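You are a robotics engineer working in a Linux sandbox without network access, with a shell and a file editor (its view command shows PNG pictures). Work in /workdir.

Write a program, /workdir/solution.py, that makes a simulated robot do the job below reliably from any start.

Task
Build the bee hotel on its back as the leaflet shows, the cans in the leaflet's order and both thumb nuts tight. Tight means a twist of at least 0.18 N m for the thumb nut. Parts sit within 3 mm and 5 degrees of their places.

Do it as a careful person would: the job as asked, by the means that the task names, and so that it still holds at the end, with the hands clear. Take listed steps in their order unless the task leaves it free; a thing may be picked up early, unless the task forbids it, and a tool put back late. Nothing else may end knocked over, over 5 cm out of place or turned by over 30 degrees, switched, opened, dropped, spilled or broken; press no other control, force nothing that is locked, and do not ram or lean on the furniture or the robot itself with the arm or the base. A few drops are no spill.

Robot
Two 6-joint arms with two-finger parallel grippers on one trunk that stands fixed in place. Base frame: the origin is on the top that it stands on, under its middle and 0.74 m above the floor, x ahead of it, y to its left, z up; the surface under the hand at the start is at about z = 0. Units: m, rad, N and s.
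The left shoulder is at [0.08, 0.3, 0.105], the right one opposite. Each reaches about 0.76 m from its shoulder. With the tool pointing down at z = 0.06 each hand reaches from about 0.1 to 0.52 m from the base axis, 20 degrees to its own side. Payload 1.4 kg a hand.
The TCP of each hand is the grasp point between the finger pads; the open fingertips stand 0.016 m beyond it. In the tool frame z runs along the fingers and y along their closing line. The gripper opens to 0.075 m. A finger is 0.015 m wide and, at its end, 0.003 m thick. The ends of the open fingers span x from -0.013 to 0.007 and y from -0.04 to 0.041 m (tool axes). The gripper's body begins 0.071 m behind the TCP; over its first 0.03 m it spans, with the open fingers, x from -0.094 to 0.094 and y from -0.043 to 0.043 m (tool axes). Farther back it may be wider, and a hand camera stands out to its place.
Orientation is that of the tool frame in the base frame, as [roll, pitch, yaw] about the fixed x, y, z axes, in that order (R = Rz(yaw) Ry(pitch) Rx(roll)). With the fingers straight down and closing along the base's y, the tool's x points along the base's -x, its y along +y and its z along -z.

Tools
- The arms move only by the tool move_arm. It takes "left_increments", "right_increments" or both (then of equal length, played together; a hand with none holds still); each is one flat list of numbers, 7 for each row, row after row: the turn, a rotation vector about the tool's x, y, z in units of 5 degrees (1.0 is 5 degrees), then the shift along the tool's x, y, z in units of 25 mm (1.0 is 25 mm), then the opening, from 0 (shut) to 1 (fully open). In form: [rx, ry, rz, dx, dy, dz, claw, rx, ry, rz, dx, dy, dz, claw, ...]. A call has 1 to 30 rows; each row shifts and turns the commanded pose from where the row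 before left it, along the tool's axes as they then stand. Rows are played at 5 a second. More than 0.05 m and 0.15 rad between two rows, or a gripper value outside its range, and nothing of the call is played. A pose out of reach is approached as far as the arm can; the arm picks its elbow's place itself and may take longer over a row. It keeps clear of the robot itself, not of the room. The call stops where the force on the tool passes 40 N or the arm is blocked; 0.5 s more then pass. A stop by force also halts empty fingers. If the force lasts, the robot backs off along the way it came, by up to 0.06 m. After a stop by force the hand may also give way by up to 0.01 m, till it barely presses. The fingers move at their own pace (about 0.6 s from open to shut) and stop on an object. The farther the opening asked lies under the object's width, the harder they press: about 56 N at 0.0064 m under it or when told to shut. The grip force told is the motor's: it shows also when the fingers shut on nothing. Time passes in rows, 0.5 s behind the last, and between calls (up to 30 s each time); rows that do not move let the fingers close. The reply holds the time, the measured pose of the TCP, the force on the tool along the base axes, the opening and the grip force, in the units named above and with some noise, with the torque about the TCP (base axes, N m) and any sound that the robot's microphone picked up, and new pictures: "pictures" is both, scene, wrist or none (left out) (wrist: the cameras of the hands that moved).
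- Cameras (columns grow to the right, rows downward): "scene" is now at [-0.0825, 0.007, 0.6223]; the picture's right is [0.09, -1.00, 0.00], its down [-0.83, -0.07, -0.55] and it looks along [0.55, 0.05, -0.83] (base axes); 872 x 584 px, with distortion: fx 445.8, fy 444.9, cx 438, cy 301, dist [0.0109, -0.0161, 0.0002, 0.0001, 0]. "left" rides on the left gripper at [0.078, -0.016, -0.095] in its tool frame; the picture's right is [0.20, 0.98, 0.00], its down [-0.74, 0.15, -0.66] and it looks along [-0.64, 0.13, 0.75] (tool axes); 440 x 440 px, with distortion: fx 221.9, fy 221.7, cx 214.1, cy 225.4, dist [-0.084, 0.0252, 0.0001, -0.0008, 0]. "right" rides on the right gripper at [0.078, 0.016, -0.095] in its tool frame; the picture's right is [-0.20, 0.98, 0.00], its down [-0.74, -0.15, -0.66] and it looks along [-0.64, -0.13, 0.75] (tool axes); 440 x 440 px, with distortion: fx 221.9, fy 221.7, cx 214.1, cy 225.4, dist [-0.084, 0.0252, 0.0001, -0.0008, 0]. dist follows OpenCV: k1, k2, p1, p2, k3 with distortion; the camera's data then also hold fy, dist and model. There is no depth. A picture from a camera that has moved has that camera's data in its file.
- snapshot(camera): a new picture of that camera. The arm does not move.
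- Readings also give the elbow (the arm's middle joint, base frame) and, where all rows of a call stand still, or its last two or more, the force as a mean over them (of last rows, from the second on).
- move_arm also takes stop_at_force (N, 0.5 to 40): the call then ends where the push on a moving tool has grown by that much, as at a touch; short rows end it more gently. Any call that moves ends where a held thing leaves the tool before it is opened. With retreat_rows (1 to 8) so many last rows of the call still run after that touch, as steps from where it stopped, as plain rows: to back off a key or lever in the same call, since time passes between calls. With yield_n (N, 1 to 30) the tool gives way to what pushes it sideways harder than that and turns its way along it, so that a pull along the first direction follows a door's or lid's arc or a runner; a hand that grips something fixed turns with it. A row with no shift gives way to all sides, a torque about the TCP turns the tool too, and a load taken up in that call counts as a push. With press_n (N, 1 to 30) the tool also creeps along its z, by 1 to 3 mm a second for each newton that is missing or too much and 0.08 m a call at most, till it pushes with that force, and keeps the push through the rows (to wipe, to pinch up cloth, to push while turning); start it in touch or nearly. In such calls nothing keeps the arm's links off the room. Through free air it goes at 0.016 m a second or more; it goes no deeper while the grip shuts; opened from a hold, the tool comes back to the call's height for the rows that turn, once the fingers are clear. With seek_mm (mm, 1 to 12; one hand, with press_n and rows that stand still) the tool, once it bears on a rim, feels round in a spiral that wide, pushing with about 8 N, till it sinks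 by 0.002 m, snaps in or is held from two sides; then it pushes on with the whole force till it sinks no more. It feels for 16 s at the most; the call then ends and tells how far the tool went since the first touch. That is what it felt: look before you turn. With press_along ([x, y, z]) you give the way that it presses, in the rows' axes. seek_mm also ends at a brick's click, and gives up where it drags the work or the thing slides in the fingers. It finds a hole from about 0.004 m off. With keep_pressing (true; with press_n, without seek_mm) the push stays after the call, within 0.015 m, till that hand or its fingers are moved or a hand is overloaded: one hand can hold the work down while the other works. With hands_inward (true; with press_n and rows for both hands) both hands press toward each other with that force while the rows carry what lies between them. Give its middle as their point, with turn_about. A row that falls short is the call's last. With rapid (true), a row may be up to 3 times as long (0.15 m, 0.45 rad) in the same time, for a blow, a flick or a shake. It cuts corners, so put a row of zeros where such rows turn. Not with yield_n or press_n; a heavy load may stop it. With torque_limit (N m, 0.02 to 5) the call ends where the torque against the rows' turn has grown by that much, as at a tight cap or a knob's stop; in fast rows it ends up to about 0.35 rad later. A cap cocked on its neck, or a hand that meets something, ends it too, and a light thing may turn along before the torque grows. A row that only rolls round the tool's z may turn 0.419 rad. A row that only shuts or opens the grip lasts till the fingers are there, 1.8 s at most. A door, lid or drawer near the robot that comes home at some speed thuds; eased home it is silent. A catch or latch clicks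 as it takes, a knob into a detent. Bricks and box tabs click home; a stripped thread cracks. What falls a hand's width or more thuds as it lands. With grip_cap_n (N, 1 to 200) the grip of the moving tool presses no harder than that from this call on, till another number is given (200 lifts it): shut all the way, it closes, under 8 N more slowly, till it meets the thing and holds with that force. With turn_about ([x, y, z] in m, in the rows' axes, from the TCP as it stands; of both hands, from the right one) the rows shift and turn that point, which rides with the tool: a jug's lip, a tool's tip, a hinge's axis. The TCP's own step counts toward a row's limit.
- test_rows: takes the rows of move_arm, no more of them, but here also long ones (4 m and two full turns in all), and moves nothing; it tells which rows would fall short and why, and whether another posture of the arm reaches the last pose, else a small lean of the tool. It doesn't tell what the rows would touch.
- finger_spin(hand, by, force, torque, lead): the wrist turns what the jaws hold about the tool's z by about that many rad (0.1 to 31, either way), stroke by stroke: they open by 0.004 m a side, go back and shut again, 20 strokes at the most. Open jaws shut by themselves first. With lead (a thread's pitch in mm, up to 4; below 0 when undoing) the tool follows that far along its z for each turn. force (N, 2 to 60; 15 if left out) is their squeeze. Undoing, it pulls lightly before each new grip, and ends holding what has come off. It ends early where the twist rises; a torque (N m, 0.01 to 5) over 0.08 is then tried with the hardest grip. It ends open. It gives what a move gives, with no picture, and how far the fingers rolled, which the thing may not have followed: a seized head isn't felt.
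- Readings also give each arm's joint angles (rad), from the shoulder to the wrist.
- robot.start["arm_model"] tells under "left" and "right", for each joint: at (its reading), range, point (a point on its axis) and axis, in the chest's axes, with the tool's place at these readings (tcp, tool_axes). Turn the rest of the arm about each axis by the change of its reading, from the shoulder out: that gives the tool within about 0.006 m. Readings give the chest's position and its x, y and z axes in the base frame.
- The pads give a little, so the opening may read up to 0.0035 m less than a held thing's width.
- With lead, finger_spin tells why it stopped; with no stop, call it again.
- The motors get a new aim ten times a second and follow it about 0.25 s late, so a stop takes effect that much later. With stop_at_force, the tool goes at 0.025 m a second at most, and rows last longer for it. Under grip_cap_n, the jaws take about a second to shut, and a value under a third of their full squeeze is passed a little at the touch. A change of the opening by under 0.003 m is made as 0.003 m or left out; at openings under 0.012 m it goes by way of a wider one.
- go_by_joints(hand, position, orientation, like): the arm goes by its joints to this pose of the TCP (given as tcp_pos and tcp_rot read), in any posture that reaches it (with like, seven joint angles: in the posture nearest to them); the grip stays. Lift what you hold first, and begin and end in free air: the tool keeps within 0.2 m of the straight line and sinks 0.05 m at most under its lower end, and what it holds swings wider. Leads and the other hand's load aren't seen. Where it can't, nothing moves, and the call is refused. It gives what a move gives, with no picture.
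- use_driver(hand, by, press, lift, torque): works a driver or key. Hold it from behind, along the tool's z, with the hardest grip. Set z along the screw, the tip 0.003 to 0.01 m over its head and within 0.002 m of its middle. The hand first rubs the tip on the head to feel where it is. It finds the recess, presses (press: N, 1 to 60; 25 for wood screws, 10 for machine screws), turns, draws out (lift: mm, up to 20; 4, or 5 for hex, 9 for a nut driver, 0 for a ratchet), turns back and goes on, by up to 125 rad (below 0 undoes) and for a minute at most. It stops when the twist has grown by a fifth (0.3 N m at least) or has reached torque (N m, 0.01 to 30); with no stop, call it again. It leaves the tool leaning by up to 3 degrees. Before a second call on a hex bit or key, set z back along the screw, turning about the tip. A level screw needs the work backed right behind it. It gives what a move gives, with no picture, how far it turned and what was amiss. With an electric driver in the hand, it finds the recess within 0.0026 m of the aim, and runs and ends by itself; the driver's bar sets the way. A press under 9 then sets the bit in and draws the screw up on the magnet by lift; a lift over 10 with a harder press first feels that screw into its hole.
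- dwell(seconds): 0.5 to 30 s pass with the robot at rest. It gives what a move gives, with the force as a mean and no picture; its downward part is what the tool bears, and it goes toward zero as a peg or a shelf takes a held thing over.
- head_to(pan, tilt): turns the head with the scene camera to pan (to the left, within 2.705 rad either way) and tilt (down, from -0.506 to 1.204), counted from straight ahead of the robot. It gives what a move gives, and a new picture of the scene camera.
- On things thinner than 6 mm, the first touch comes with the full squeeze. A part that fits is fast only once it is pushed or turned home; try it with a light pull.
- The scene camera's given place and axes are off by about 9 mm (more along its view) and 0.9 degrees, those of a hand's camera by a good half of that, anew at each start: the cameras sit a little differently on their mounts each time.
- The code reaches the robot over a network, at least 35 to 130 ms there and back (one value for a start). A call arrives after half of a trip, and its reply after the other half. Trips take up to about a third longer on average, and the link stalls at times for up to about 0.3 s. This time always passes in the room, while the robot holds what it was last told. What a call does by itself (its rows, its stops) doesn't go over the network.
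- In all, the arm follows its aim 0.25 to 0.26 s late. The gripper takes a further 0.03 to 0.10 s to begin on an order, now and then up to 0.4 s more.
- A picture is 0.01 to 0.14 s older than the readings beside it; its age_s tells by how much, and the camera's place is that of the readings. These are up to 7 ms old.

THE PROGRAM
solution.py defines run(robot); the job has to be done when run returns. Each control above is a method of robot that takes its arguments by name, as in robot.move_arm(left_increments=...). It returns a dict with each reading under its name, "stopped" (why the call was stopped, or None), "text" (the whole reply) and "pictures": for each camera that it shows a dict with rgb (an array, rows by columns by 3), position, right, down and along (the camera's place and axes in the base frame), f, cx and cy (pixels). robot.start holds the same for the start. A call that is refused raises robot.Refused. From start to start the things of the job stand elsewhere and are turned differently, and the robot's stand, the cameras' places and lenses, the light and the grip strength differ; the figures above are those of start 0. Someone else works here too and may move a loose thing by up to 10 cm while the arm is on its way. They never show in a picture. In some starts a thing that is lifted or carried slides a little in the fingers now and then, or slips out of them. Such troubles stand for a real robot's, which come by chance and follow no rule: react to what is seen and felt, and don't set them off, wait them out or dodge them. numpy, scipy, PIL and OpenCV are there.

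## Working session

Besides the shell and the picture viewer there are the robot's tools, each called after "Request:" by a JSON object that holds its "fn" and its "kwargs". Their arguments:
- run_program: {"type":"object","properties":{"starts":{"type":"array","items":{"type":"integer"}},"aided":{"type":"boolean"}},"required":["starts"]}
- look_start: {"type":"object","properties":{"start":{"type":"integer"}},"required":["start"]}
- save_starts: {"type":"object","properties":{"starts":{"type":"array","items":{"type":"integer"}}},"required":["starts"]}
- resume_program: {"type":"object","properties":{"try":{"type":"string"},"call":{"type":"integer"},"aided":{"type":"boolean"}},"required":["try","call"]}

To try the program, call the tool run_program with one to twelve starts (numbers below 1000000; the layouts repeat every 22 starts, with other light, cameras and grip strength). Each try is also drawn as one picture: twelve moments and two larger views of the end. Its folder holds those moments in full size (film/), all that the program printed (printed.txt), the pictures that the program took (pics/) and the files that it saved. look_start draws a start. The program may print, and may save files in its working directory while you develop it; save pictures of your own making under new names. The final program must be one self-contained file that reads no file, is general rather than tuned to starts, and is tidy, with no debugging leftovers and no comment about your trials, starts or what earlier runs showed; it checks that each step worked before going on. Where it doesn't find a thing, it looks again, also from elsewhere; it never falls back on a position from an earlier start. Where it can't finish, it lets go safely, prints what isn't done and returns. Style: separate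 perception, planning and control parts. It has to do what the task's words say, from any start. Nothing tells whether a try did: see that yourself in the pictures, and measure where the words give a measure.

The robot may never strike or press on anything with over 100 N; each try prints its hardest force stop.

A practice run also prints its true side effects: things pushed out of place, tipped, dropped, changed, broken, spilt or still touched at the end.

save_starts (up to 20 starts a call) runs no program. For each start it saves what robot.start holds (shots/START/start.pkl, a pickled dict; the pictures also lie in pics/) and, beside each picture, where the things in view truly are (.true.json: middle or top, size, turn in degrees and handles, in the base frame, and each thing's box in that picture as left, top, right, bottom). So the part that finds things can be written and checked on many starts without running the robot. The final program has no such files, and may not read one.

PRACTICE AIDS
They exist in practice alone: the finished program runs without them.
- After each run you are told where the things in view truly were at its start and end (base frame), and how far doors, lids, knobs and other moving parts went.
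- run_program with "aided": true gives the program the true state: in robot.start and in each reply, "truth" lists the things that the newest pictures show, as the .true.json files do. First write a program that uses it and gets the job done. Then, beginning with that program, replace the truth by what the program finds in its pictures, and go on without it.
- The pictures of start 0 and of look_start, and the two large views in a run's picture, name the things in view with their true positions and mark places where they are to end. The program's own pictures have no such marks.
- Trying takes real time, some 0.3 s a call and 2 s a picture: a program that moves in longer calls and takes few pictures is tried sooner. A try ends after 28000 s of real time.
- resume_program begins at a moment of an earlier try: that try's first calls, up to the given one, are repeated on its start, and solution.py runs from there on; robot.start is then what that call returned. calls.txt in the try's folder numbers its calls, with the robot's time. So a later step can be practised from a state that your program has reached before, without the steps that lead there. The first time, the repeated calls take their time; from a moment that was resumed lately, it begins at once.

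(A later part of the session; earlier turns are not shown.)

View /workdir/tmp/a.png

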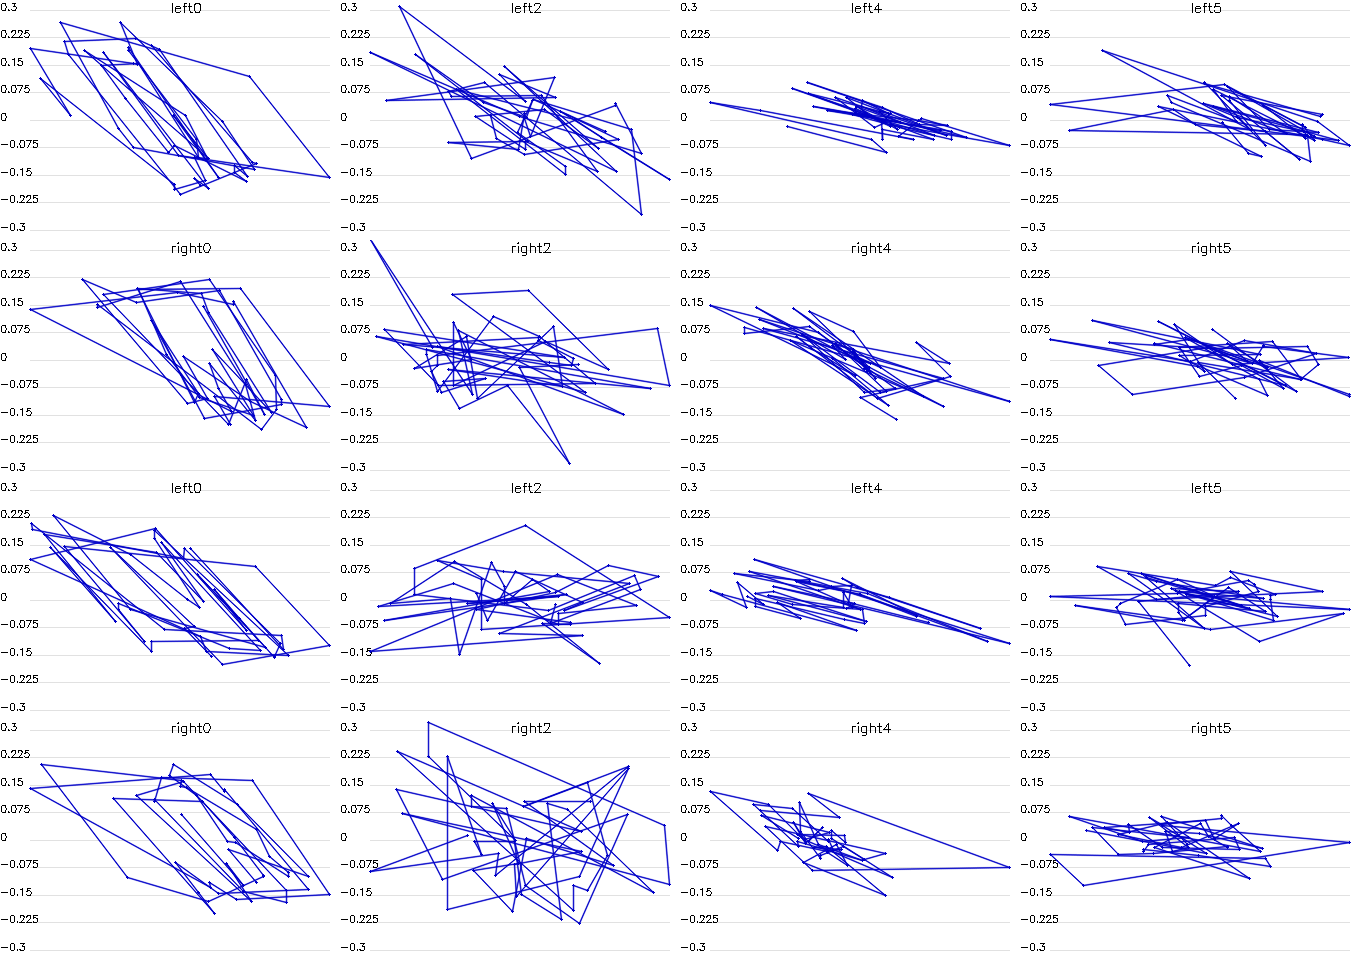

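```bash
cd /workdir; ls; wc -l src/*; cat devrun.py; cat ed.py
```

```text
__pycache__
an1.py
an10.py
an11.py
an12.py
an13.py
an14.py
an15.py
an16.py
an17.py
an18.py
an19.py
an2.py
an20.py
an21.py
an22.py
an23.py
an3.py
an4.py
an5.py
an6.py
an7.py
an8.py
an9.py
ba.py
dev.py
devrun.py
ed.py
kin.py
models_dev.py
mont.py
mv.py
off.py
ortho.py
pics
plot.py
runs
shots
solution.py
src
start0
t1.py
t2.py
tmp
zoom.py
  140 src/a_geometry.py
  113 src/b_shape.py
  224 src/b_things.py
   78 src/c_linkage.py
  225 src/d_view.py
   79 src/e_search.py
  158 src/f_world.py
  257 src/g_scene.py
  250 src/h_plan.py
  126 src/i_control.py
  178 src/j_job.py
 1828 total
"""Development harness: runs src/ with logging."""
import glob,os,sys,time,pickle,traceback
import numpy as np, cv2
cv2.setNumThreads(1)
np.set_printoptions(precision=2,suppress=True,linewidth=220)
G={}
class Log:
    def __init__(s): s.f=None; s.calls=0; s.clock=0; s.t0=time.time(); s.view=None; s.im=None; s.n=0; s.world=None; s.tag=''; s.record=[]
    def w(s,*a):
        if s.f is None: s.f=open('log.txt','a')
        print('%4d %6.1f'%(s.calls,s.clock),*a,file=s.f,flush=True)
    def canvas(s,view):
        if view is not s.view:
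            s.flush(); s.view=view; s.n+=1; s.name='ov/%03d_%s.jpg'%(s.calls,view.camera); s.s=2 if view.camera!='scene' else 1.5
            s.im=cv2.resize((255*(view.rgb[:,:,::-1]/255.)**.75).astype(np.uint8),None,fx=s.s,fy=s.s,interpolation=cv2.INTER_CUBIC)
            if os.path.exists(s.name): s.im=cv2.imread(s.name)
        return s.im
    def flush(s):
        if s.im is not None: os.makedirs('ov',exist_ok=True); cv2.imwrite(s.name,s.im,[1,88]); s.im=None; s.view=None
    def dots(s,view,shape,pose,col,bl=()):
        im=s.canvas(view); o=G['Outline'](view,shape,pose,list(bl))
        for p in view.project(G['apply'](pose,o.points)): cv2.circle(im,tuple(np.round(((p+.5)*s.s-.5)*16).astype(int).tolist()),12,col,-1,cv2.LINE_AA,4)
L=Log()
def tw(t): return '[%s | %s]'%(' '.join('%.2f'%x for x in np.degrees(t[:3])),' '.join('%.1f'%x for x in t[3:]))
def ps(P): return '(%.1f %.1f %.1f y%.1f l%.1f)'%(*P[:3,3],np.degrees(G['yaw_of'](P)),np.degrees(G['lean_of'](P)))
def note(what,*a):
    if isinstance(what,G['Thing']):
        view,fit,exp=a[:3]
        if fit is None: return L.w('   see',what.kind.name,None,*a[3:])
        L.w('   see',view.camera,what.kind.name,'%.2f s%.0f n%d'%(fit.score,fit.surprise,fit.count),tw(G['twist_between'](exp,fit.pose)),*a[3:])
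        L.dots(view,what.kind.shape,fit.pose,(0,255,0) if fit.score>=.85*what.kind.least[1] else (0,0,255),L.world.blockers(view.camera,[what]))
    elif what=='fingers':
        view,fit=a; L.w('   fingers',view.camera,fit and '%.2f s%.0f'%(fit.score,fit.surprise))
        if fit: L.dots(view,G['finger_shape'](view.camera,L.world.tools[view.camera].opening),fit.pose,(255,255,0))
    elif what=='sightings':
        if a[2]: L.w('   sightings',a[0].camera,a[1].name,' '.join('%.2f/%.2f@%d,%d'%(x.colour,x.fit.score,*x.pose[:2,3]) for x in sorted(a[2],key=lambda x:-x.merit)[:3]))
    elif what=='adopt':
        L.w('  adopt',a[1].kind.name,ps(a[1].pose()),'merit %.2f'%a[2].merit); L.dots(a[0],a[1].kind.shape,a[2].fit.pose,(255,0,255))
    elif what=='call':
        name,args,r=a; L.calls+=1; L.clock=r.get('clock',L.clock); L.flush()
        L.record.append((name,args,{k:v for k,v in r.items() if k not in('pictures','text')}))
        if name not in('snapshot',):
            h=args.get('hand') or ('left' if 'left_increments' in args else 'right' if 'right_increments' in args else None)
            short={k:(len(v)//7 if 'increments' in k else v) for k,v in args.items()}
            odd={k:v for k,v in r.items() if not any(x in k for x in('tcp_','contact_force','_torque','gripper_','joint angles','elbow','mean force','chest','head pan','joints allow','pictures','text','clock','truth')) and v is not None}
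            if odd or name not in('move_arm','go_by_joints') or (len(short)>1 and name=='move_arm'): L.w('  call',name,short,odd,*([r[h+'_contact_force'],r[h+'_torque'],r[h+'_gripper_width']] if h and h+'_torque' in r else []))
        L.last=r
    elif what=='follow':
        arm=a[0]; L.w('     mv',arm.hand[0],'d',np.degrees(a[1]),'err',np.degrees(a[2]),'bias',np.degrees(arm.bias),'F',L.last.get(arm.hand+'_contact_force'))
    elif what=='settle': L.w('    settle %.2f %.2f'%a[1:])
    elif what=='order': L.w('  order',a[1])
    elif what=='world': L.world=a[0]
    elif what=='checkpoint': checkpoint(*a)
    else: L.w(what,*[ps(x) if isinstance(x,np.ndarray) and x.shape==(4,4) else ('%.2f'%x if isinstance(x,float) else np.array(x) if isinstance(x,tuple) else x) for x in a])
def checkpoint(job): pass
def load():
    G['note']=note; G['__name__']='devsrc'
    import types; m=types.ModuleType('devsrc'); sys.modules['devsrc']=m
    src=''.join(open(f).read() for f in sorted(glob.glob('/workdir/src/*.py')))
    open('all.py','w').write(src); m.note=note
    exec(compile(src,os.path.abspath('all.py'),'exec'),m.__dict__); G.update(m.__dict__); return m
def finish():
    L.flush(); pickle.dump(L.record,open('record.pkl','wb')); print('calls',L.calls,'clock',L.clock,'real %.0f'%(time.time()-L.t0),'cpu %.0f'%time.process_time())
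def sub(f,a,b,n=1):
    f='/workdir/src/'+f if '/' not in f else f
    s=open(f).read(); assert s.count(a)==n,(f,a[:60],s.count(a)); open(f,'w').write(s.replace(a,b))
def between(f,a,b,new):
    "replace from the start of a up to the start of b (None: the end)"
    f='/workdir/src/'+f if '/' not in f else f
    s=open(f).read(); assert s.count(a)==1,(f,a,s.count(a)); i=s.index(a); j=len(s) if b is None else s.index(b,i+1); open(f,'w').write(s[:i]+new+s[j:])
```

```bash
cd /workdir; cat src/a_geometry.py src/b_shape.py src/b_things.py
```

```text
import functools
import itertools
import math
from dataclasses import dataclass

import cv2
import numpy as np
from scipy import ndimage
from scipy.optimize import linear_sum_assignment
from scipy.spatial import ConvexHull
from scipy.spatial.transform import Rotation

# ======================================================================================
# Geometry. Lengths are in mm and angles in rad; a pose is a 4 x 4 matrix, and a twist
# is a small change of a pose in its own axes: three turns, then three shifts.
# ======================================================================================

DEG = math.pi / 180
UP = np.array([0.0, 0.0, 1.0])


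def turn(vector):
    return cv2.Rodrigues(np.asarray(vector, float))[0]


def turn_vector(matrix):
    return Rotation.from_matrix(matrix).as_rotvec()


def pose_of(rotation=None, place=(0, 0, 0)):
    pose = np.eye(4)
    if rotation is not None:
        pose[:3, :3] = rotation
    pose[:3, 3] = place
    return pose


def level_pose(x, y, z=0.0, yaw=0.0):
    return pose_of(turn([0, 0, yaw]), (x, y, z))


def level_poses(places):
    """Upright poses on the table for any stack of (x, y, yaw)."""
    x, y, yaw = np.moveaxis(np.asarray(places, float), -1, 0)
    poses = np.tile(np.eye(4), x.shape + (1, 1))
    poses[..., 0, 0], poses[..., 0, 1], poses[..., 0, 3] = np.cos(yaw), -np.sin(yaw), x
    poses[..., 1, 0], poses[..., 1, 1], poses[..., 1, 3] = np.sin(yaw), np.cos(yaw), y
    return poses


def inverse(pose):
    return pose_of(pose[:3, :3].T, -pose[:3, :3].T @ pose[:3, 3])


def apply(pose, points):
    return np.asarray(points, float) @ pose[:3, :3].T + pose[:3, 3]


def shifted(pose, shift):
    return pose_of(pose[:3, :3], pose[:3, 3] + shift)


def twisted(pose, twist):
    return pose @ pose_of(turn(twist[:3]), twist[3:])


def twist_between(start, end):
    step = inverse(start) @ end
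    return np.r_[turn_vector(step[:3, :3]), step[:3, 3]]


def skew(v):
    return np.array([[0, -v[2], v[1]], [v[2], 0, -v[0]], [-v[1], v[0], 0]])


def adjoint(pose):
    """Carries a twist from a child's axes to its parent's; pose is the child in the parent."""
    rotation = pose[:3, :3]
    return np.block([[rotation, np.zeros((3, 3))], [skew(pose[:3, 3]) @ rotation, rotation]])


def unit(vectors):
    return vectors / np.maximum(np.linalg.norm(vectors, axis=-1, keepdims=True), 1e-12)


def wrap(angle, period=2 * math.pi):
    return (angle + period / 2) % period - period / 2


def yaw_of(pose):
    return math.atan2(pose[1, 0], pose[0, 0])


def lean_of(pose):
    return math.acos(min(1.0, max(-1.0, pose[2, 2])))


def circle(radius, count, centre=(0, 0)):
    angles = np.arange(count) * 2 * math.pi / count
    return np.c_[np.cos(angles), np.sin(angles)] * radius + centre


def rectangle(x0, x1, y0, y1):
    return np.array([(x0, y0), (x1, y0), (x1, y1), (x0, y1)], float)


def grid(x0, x1, y0, y1, pitch):
    return np.stack(np.meshgrid(np.arange(x0, x1 + 1e-6, pitch), np.arange(y0, y1 + 1e-6, pitch)), -1)


def at_height(outline, z):
    outline = np.asarray(outline, float).reshape(-1, 2)
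    return np.c_[outline, np.full(len(outline), float(z))]


class Solid:
    """A convex body, given by its corners."""

    def __init__(self, corners):
        self.corners = np.asarray(corners, float)
        self.planes = np.unique(ConvexHull(self.corners).equations.round(5), axis=0)
        self.centre = (self.corners.min(0) + self.corners.max(0)) / 2
        self.radius = np.linalg.norm(self.corners - self.centre, axis=1).max()

    @classmethod
    def prism(cls, outline, bottom, top):
        return cls(np.vstack([at_height(outline, bottom), at_height(outline, top)]))

    def distance(self, points):
        """A lower bound of the distance to each point; below zero inside."""
        return (points @ self.planes[:, :3].T + self.planes[:, 3]).max(-1)

    def hides(self, eye, points, margin):
        """Whether the body, grown by margin, lies between the eye and each point."""
        gap = self.planes[:, :3] @ eye + self.planes[:, 3] - margin
        rate = (points - eye) @ self.planes[:, :3].T
        reach = -gap / np.where(np.abs(rate) < 1e-9, 1e-9, rate)
        enter = np.where(rate < 0, reach, 0).max(1)
        leave = np.where(rate >= 0, reach, 1).min(1)
        return np.maximum(enter, 0) < np.minimum(leave, 1)


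class Shape:
    """The model of a thing: convex solids, and the edges and coloured spots that a camera sees on it."""

    def __init__(self):
        self.solids, self.rods, self.strokes = [], [], []
        self.spots, self.normals, self.paints = np.zeros((0, 3)), np.zeros((0, 3)), np.zeros(0, str)

    def add_spots(self, points, normals, paint):
        points = np.reshape(points, (-1, 3))
        self.spots = np.vstack([self.spots, points])
        self.normals = np.vstack([self.normals, np.broadcast_to(normals, points.shape)])
        self.paints = np.r_[self.paints, [paint] * len(points)]

    def keep_spots(self, keep):
        self.spots, self.normals, self.paints = self.spots[keep], self.normals[keep], self.paints[keep]

    def add_line(self, start, end, weight=1.0):
        start, end = np.asarray(start, float), np.asarray(end, float)
        count = max(2, min(20, int(np.linalg.norm(end - start) / 4)))
        points = start + np.outer((np.arange(count) + 1) / (count + 1), end - start)
        self.strokes.append((points, np.tile(unit(end - start), (count, 1)), weight, 0))

    def add_path(self, corners, z, weight=1.0):
        corners = at_height(corners, z)
        for start, end in zip(corners, corners[1:]):
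            self.add_line(start, end, weight)

    def add_ring(self, centre, radius, z, weight=1.0, dark=0):
        """dark is 1 for a hole seen from above and -1 for one seen from below."""
        spokes = circle(1, 12 if radius < 4.5 else 20 if radius < 15 else 36)
        tangents = at_height(spokes @ [[0, 1], [-1, 0]], 0)
        self.strokes.append((at_height(spokes * radius + centre, z), tangents, weight, dark))

    def add_hole(self, centre, radius, z, paint="hole"):
        self.add_ring(centre, radius, z, dark=1)
        self.keep_spots(np.linalg.norm(self.spots - (*centre, z), axis=1) > radius + 1.5)
        self.add_spots(at_height(circle(radius * 0.35, 3, centre), z), UP, paint)

    def add_slab(self, outline, bottom, top, paint, pitch=20):
        """A prism with coloured spots, but without edges. The outline runs anticlockwise."""
        outline = np.asarray(outline, float)
        self.solids.append(Solid.prism(outline, bottom, top))
        centre = outline.mean(0)
        for start, end in zip(outline, np.roll(outline, -1, 0)):
            count = max(1, int(np.linalg.norm(end - start) / pitch))
            along = start + np.outer((np.arange(count) + 0.5) / count, end - start)
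            outward = unit(end - start) @ [[0, -1], [1, 0]]
            self.add_spots(at_height(along - outward * min(4, (start - centre) @ outward), top), UP, paint)
            for share in (0.3, 0.75):
                self.add_spots(at_height(along, bottom + (top - bottom) * share), (*outward, 0), paint)

    def add_walls(self, outline, bottom, top, foot_weight=0.3):
        """The edges of a prism."""
        self.add_path([*outline, outline[0]], top)
        self.add_path([*outline, outline[0]], bottom, foot_weight)
        for x, y in outline:
            self.add_line((x, y, bottom), (x, y, top))

    def add_box(self, depth, length, height, paint, foot=0.0, foot_weight=0.3, pitch=20):
        outline = rectangle(-depth / 2, depth / 2, -length / 2, length / 2)
        self.add_slab(outline, 0, height, paint, pitch)
        self.add_walls(outline, foot, height, foot_weight)

    def add_rod(self, radius, bottom, top, paint, end_paint=None, centre=(0, 0), end_weights=(0.6, 1.0)):
        self.solids.append(Solid.prism(circle(radius, 16, centre), bottom, top))
        self.rods.append((np.asarray(centre, float), radius, bottom, top))
        for z, weight in zip((bottom, top), end_weights):
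            if weight:
                self.add_ring(centre, radius, z, weight)
        if paint:
            for share in np.linspace(0.15, 0.85, 3) if top - bottom > 20 else [0.5]:
                self.add_spots(at_height(circle(radius, 12, centre), bottom + (top - bottom) * share),
                               at_height(circle(1, 12), 0), paint)
            self.add_spots(at_height(circle(radius * 0.78, 10, centre), top), UP, end_paint or paint)

    def with_contents(self, contents):
        """This shape together with others, given as (shape, pose in it), for searching."""
        whole = Shape()
        for shape, pose in [(self, np.eye(4)), *contents]:
            whole.solids += [Solid(apply(pose, solid.corners)) for solid in shape.solids]
            whole.rods += [(apply(pose, (*centre, 0))[:2], radius, bottom + pose[2, 3], top + pose[2, 3])
                           for centre, radius, bottom, top in shape.rods]
            whole.strokes += [(apply(pose, points), tangents @ pose[:3, :3].T, weight, dark)
                              for points, tangents, weight, dark in shape.strokes]
            whole.spots = np.vstack([whole.spots, apply(pose, shape.spots)])
            whole.normals = np.vstack([whole.normals, shape.normals @ pose[:3, :3].T])
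            whole.paints = np.r_[whole.paints, shape.paints]
        return whole

    def main_paint(self):
        paints, amounts = np.unique(self.paints, return_counts=True)
        return paints[amounts.argmax()]

    def corners(self):
        return np.vstack([solid.corners for solid in self.solids])

    def edges(self, eye):
        """Points, tangents, weights, dark sides and stroke numbers of all edges, seen from eye."""
        strokes = list(self.strokes)
        for centre, radius, bottom, top in self.rods:
            away = eye[:2] - centre
            half = math.acos(min(1.0, radius / max(np.linalg.norm(away), 1e-6)))
            count = max(3, int((top - bottom) / 4))
            heights = bottom + (top - bottom) * (np.arange(count) + 1) / (count + 1)
            for angle in math.atan2(away[1], away[0]) + np.array([-half, half]):
                rim = centre + radius * np.array([math.cos(angle), math.sin(angle)])
                strokes.append((np.c_[np.tile(rim, (count, 1)), heights], np.tile(UP, (count, 1)), 1.0, 0))
        sizes = [len(stroke[0]) for stroke in strokes]
        return (np.vstack([stroke[0] for stroke in strokes]), np.vstack([stroke[1] for stroke in strokes]),
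                np.repeat([stroke[2] for stroke in strokes], sizes),
                np.repeat([stroke[3] for stroke in strokes], sizes), np.repeat(np.arange(len(strokes)), sizes))


# ======================================================================================
# The kit. A thing's origin is the middle of its foot; the frame's x points to the gable.
# ======================================================================================

FLOOR, WALL, SHELF, STUD_TOP = 11.0, 56.0, 42.7, 76.8       # heights in the frame
SLOTS = (-54.8, 11.2)
CORK_HOLES = ((33.9, 53.9), (33.9, -53.9))
LOG_HOLE = (45.8, 0.0)
STUDS = ((87.3, 45.0), (87.3, -45.0))
CAN_SPOTS = ((-86.8, 55.8), (-86.8, 0.0), (-86.8, -55.8))   # left to right, as the leaflet draws them
BLOCK_HOLES = [(x * 13.45, y * 21.0) for x in (1, -1) for y in (3, 1, -1, -3)]
RACK_HOLES = [(x * 21.0, y * 22.0, 6.0) for x in (1, -1) for y in (3, 1, -1, -3)]
STAND_SLOTS = [(-26.0, 0.0, 8.0), (26.0, 0.0, 8.0)]
ROOF_THICKNESS = 14.0
BLOCK_SPOT, BLOCK_HOLE_DEPTH = (-21.8, 0.0), 55.0
CAN_COLOURS = ("red", "yellow", "blue")


def frame_shape():
    shape = Shape()
    outer = np.array([(-126.5, -97), (58.2, -97), (126, 0), (58.2, 97), (-126.5, 97)])
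    inner = np.array([(-114.8, -84.8), (51.7, -84.8), (111.5, 0), (51.7, 84.8), (-114.8, 84.8)])
    for i in range(5):
        shape.add_slab([outer[i - 1], outer[i], inner[i], inner[i - 1]], 0, WALL, "cedar", 45)
    shape.add_slab(inner, 0, FLOOR, "cedar", 45)
    shape.add_slab(rectangle(16.5, 74, -70.3, 70.3), 0, SHELF, "cedar", 45)
    shape.add_walls(outer, 1.5, WALL)
    shape.add_path(inner[1:4], WALL)
    shape.add_path(inner[[4, 0]], WALL)
    shape.add_line((74, -45, SHELF), (74, 45, SHELF))
    for side in (-1, 1):
        cheeks = [slot + half for slot in SLOTS for half in (-4.35, 4.35)]
        notches = zip(np.repeat(cheeks, 2), side * np.array([84.8, 89.8, 89.8, 84.8] * 2))
        shape.add_path([(-114.8, side * 84.8), *notches, (51.7, side * 84.8)], WALL)
        for x in cheeks:
            shape.add_line((x, side * 84.8, FLOOR), (x, side * 84.8, WALL), 0.5)
        shape.add_line((16.5, side * 70.3, SHELF), (55, side * 70.3, SHELF))
    for centre, radius in zip((*CORK_HOLES, LOG_HOLE), (10.95, 10.95, 23.65)):
        shape.add_ring(centre, radius, SHELF)
    for stud in STUDS:
        shape.add_rod(3.05, WALL, STUD_TOP, None, centre=stud, end_weights=(0, 1))
    return shape


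def box_shape(depth, length, height, paint, **options):
    shape = Shape()
    shape.add_box(depth, length, height, paint, **options)
    return shape


def block_shape():
    shape = box_shape(56.2, 168, 62, "pine", foot=1.5)
    for hole in BLOCK_HOLES:
        shape.add_hole(hole, 8.47, 62)
    return shape


def cane_shape():
    shape = Shape()
    shape.add_rod(7.75, 1, 72, "bamboo", end_weights=(0.6, 0.3))
    shape.add_hole((0, 0), 4.85, 72)
    return shape


def can_shape(colour):
    shape = Shape()
    shape.add_rod(26.2, 1.5, 72, colour, "reeds", end_weights=(0.6, 0))
    shape.add_ring((0, 0), 25.0, 72, dark=1)
    return shape


def cork_shape():
    shape = Shape()
    shape.add_rod(10.35, 2, 45, "cork")
    shape.add_hole((0, 0), 2.5, 45)
    return shape


def log_shape():
    shape = Shape()
    shape.add_rod(22.8, 3.5, 54, "bark", "pine")
    shape.add_hole((0, 0), 2.8, 54)
    return shape


def roof_shape():
    shape = Shape()
    outline = np.array([(52.1, 0), (-23.4, 107.8), (-55.2, 107.8), (20.3, 0), (-55.2, -107.8), (-23.4, -107.8)])
    shape.add_slab(outline[:4], 0, ROOF_THICKNESS, "green")
    shape.add_slab(outline[[3, 4, 5, 0]], 0, ROOF_THICKNESS, "green")
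    shape.add_walls(outline, 0, ROOF_THICKNESS, 0.6)
    for _, y in STUDS:
        shape.add_hole((0, y), 3.3, ROOF_THICKNESS)
    return shape


def nut_shape():
    shape = Shape()
    shape.add_rod(12.95, 5.2, 14, "brass")
    shape.add_hole((0, 0), 3.0, 14)
    return shape


def on_leaflet(places):
    """Points of the leaning A3 sheet, given as (to the left of its middle, up from its foot)."""
    places = np.asarray(places, float)
    return places[..., :1] * (0, 1, 0) + places[..., 1:] * (math.sin(30 * DEG), 0, math.cos(30 * DEG)) + 2 * UP


def leaflet_shape():
    shape, facing = Shape(), (-math.cos(30 * DEG), 0, math.sin(30 * DEG))
    sheet = on_leaflet(rectangle(-210, 210, 0, 298))
    shape.solids.append(Solid(np.vstack([sheet, sheet * (1, 1, 0) + (5, 0, 0)])))
    outlines = [rectangle(-210, 210, 0, 298)[[0, 1, 2, 3, 0]],
                [(134, 62), (139, 35), (139, 26), (87, 12), (66, 53)], [(-73, 53), (-73, 10), (-124, 10), (-124, 53)],
                [(-71, 58), (-99, 79), (-127, 58)]]
    steps = [(y, z) for y in (151, 50, -50, -151) for z in (219, 131)]
    outlines += [np.add(step, [(16, 21), (32, -10), (32, -20), (-14, -31), (-29, 1)]) for step in steps]
    for corners in map(on_leaflet, outlines):
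        for start, end in zip(corners, corners[1:]):
            shape.add_line(start, end)
    for centre in [*steps, (102, 47), (-99, 40)]:
        shape.add_spots(on_leaflet(np.add(centre, [(-16, 8), (20, -15), (-8, -20), (2, 15)])), facing, "print")
        shape.add_spots(on_leaflet(np.add(centre, [(-42, 0), (41, 12), (25, -31), (-35, -22)])), facing, "paper")
    shape.add_spots(on_leaflet([(y, 286) for y in range(-190, 40, 40)] + [(185, 30), (0, 30), (-185, 30)]), facing, "paper")
    shape.add_spots(on_leaflet([(118, 78), (90, 83), (69, 65), (-78, 61), (-99, 74), (-120, 61)]), facing, "green")
    return shape


@dataclass(eq=False)
class Kind:
    name: str
    shape: Shape
    period: float = 0.0         # the turn after which it looks the same; 0 for a round thing
    count: int = 1
    least: tuple = (0.5, 0.55)  # the colour score and the edge score at which it counts as found
    contents: tuple = ()        # (kind, place) of what stands in it at first
    width: float = 0.0          # between the fingers
    depth: float = 0.0          # how far the fingertips reach below its top
    mass: float = 0.0           # kg
    holds: tuple = ((0.0, 0.0, 0.0),)   # where to grip it: x, y and the heading along the fingers' faces

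    @property
    def height(self):
        return self.shape.corners()[:, 2].max()

    def turns(self):
        """The turns about its axis that leave it the same."""
        return level_poses([(0, 0, yaw) for yaw in np.arange(0, 2 * math.pi - 1e-6, self.period or 15 * DEG)])


DIVIDER = Kind("divider", box_shape(8.1, 177.6, 45, "pine", foot=0.7), math.pi, 2, (0.4, 0.5),
               width=8.1, depth=16, mass=0.035, holds=((0, 0, 90 * DEG),))
BLOCK = Kind("block", block_shape(), math.pi, 1, (0.5, 0.66), width=56.2, depth=14, mass=0.25, holds=((0, 0, 90 * DEG),))
CANE = Kind("cane", cane_shape(), 0, 8, width=15.5, depth=15, mass=0.008)
CANS = {colour: Kind(f"{colour} can", can_shape(colour), 0, 1, (0.6, 0.5), width=52.4, depth=20, mass=0.06)
        for colour in CAN_COLOURS}
CORK = Kind("cork", cork_shape(), 0, 2, (0.65, 0.55), width=20.7, depth=11, mass=0.004)
LOG = Kind("log", log_shape(), 0, 1, (0.55, 0.6), width=45.6, depth=18, mass=0.05)
ROOF = Kind("roof", roof_shape(), 2 * math.pi, 1, (0.42, 0.6), width=26.0, depth=11.5, mass=0.05,
            holds=tuple((36.2 - 0.7 * y, side * y, side * -55 * DEG + back)
                        for y in (24, 70) for side in (-1, 1) for back in (0, math.pi)))
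NUT = Kind("thumb nut", nut_shape(), 0, 2, (0.6, 0.6), width=25.9, depth=10.5, mass=0.03)
FRAME = Kind("frame", frame_shape(), 2 * math.pi, 1, (0.5, 0.6))
LEAFLET = Kind("leaflet", leaflet_shape(), 2 * math.pi, 1, (0.4, 0.45))
RACK = Kind("rack", box_shape(80, 180, 26, "grey"), math.pi, 1, (0.45, 0.55), tuple((CANE, hole) for hole in RACK_HOLES))
STAND = Kind("stand", box_shape(90, 100, 22, "grey", pitch=12), math.pi, 1, (0.33, 0.48),
             tuple((DIVIDER, slot) for slot in STAND_SLOTS))
ON_THE_TABLE = (FRAME, LEAFLET, RACK, BLOCK, STAND, ROOF, *CANS.values(), LOG, NUT, CORK)


# ======================================================================================
# The robot's body. The gripper is given in the tool's axes, x towards its camera.
# ======================================================================================

HANDS = ("left", "right")
FINGERTIP = 16.0
FULL_OPENING = 75.0
FIXTURES = [Solid.prism(circle(56, 12), 0, 45), Solid.prism(circle(32, 12, (-10, 0)), 0, 400),
            *(Solid.prism(rectangle(24, 96, y - 102, y + 102), 0, 6) for y in (-300, 300)),
            *(Solid.prism(circle(50, 12, (60, y)), 0, 140) for y in (-300, 300))]


@functools.lru_cache(maxsize=None)
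def gripper_solids(opening):
    """Two tips, two finger roots, the rail, the motor and the camera."""
    def finger(side, sections):
        return Solid([(x, side * (opening / 2 + y), z) for z, back, thickness in sections
                      for x, y in ((7.5, 0), (7.5, thickness), (back, 0), (back, thickness / 2))])

    tips = [finger(side, [(FINGERTIP, -5, 2.8), (-13.5, -30, 7.6)]) for side in (-1, 1)]
    roots = [finger(side, [(-13.5, -30, 7.6), (-52, -64, 25), (-71, -70, 25)]) for side in (-1, 1)]
    return (*tips, *roots, Solid.prism(rectangle(-94, 5, -50, 50), -101, -69),
            Solid.prism(circle(36, 8, (-44, 0)), -200, -100),
            Solid([(x, y, z) for y in (-40, 40) for x, z in ((58, -75), (94, -85), (100, -118), (-10, -135), (-10, -100))]))


def finger_shape(hand, opening):
    """The edges by which a hand's camera sees its own fingers."""
    shape, near = Shape(), -1 if hand == "left" else 1
    for side, outer, inner in (
            (near, [(6.6, 2.8, 14), (6.7, 7.6, -13.4), (6.7, 25.2, -55.6), (6.4, 25.3, -63.8)], (-0.6, 2.5)),
            (-near, [(6.6, 3.0, 14), (7.1, 7.4, -13.7), (6.7, 23.1, -50.3), (5.3, 24.7, -63.3)], (-0.3, 2.5))):
        for path in (outer, [(-6.0, inner[0], 12), (-52.8, inner[1], -40)]):
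            corners = (np.array(path) + (0, opening / 2, 0)) * (1, side, 1)
            for start, end in zip(corners, corners[1:]):
                shape.add_line(start, end)
    return shape


def arm_solids(linkage):
    """Hulls round the links at their home pose, each with the number of the joint that carries it."""
    def hull(*balls):
        ball = np.vstack([at_height(circle(1, 8), 0), at_height(circle(0.65, 4), 0.9), at_height(circle(0.65, 4), -0.9)])
        return Solid(np.vstack([centre + radius * ball for centre, radius in balls]))

    foot, shoulder, elbow, knuckle, yaw, _ = linkage.pivots
    back = unit(np.cross(knuckle - elbow, linkage.axes[2]))
    return [(0, hull((foot - 35 * UP, 48), (foot, 48), (shoulder, 48))), (1, hull((shoulder, 40), (elbow, 44))),
            (2, hull((elbow, 52), (elbow + 60 * back + 0.25 * (knuckle - elbow), 52))),
            (2, hull((elbow + 60 * back + 0.25 * (knuckle - elbow), 44), (knuckle + 25 * back, 50))),
            (3, hull((knuckle, 44), (yaw, 38)))]
```

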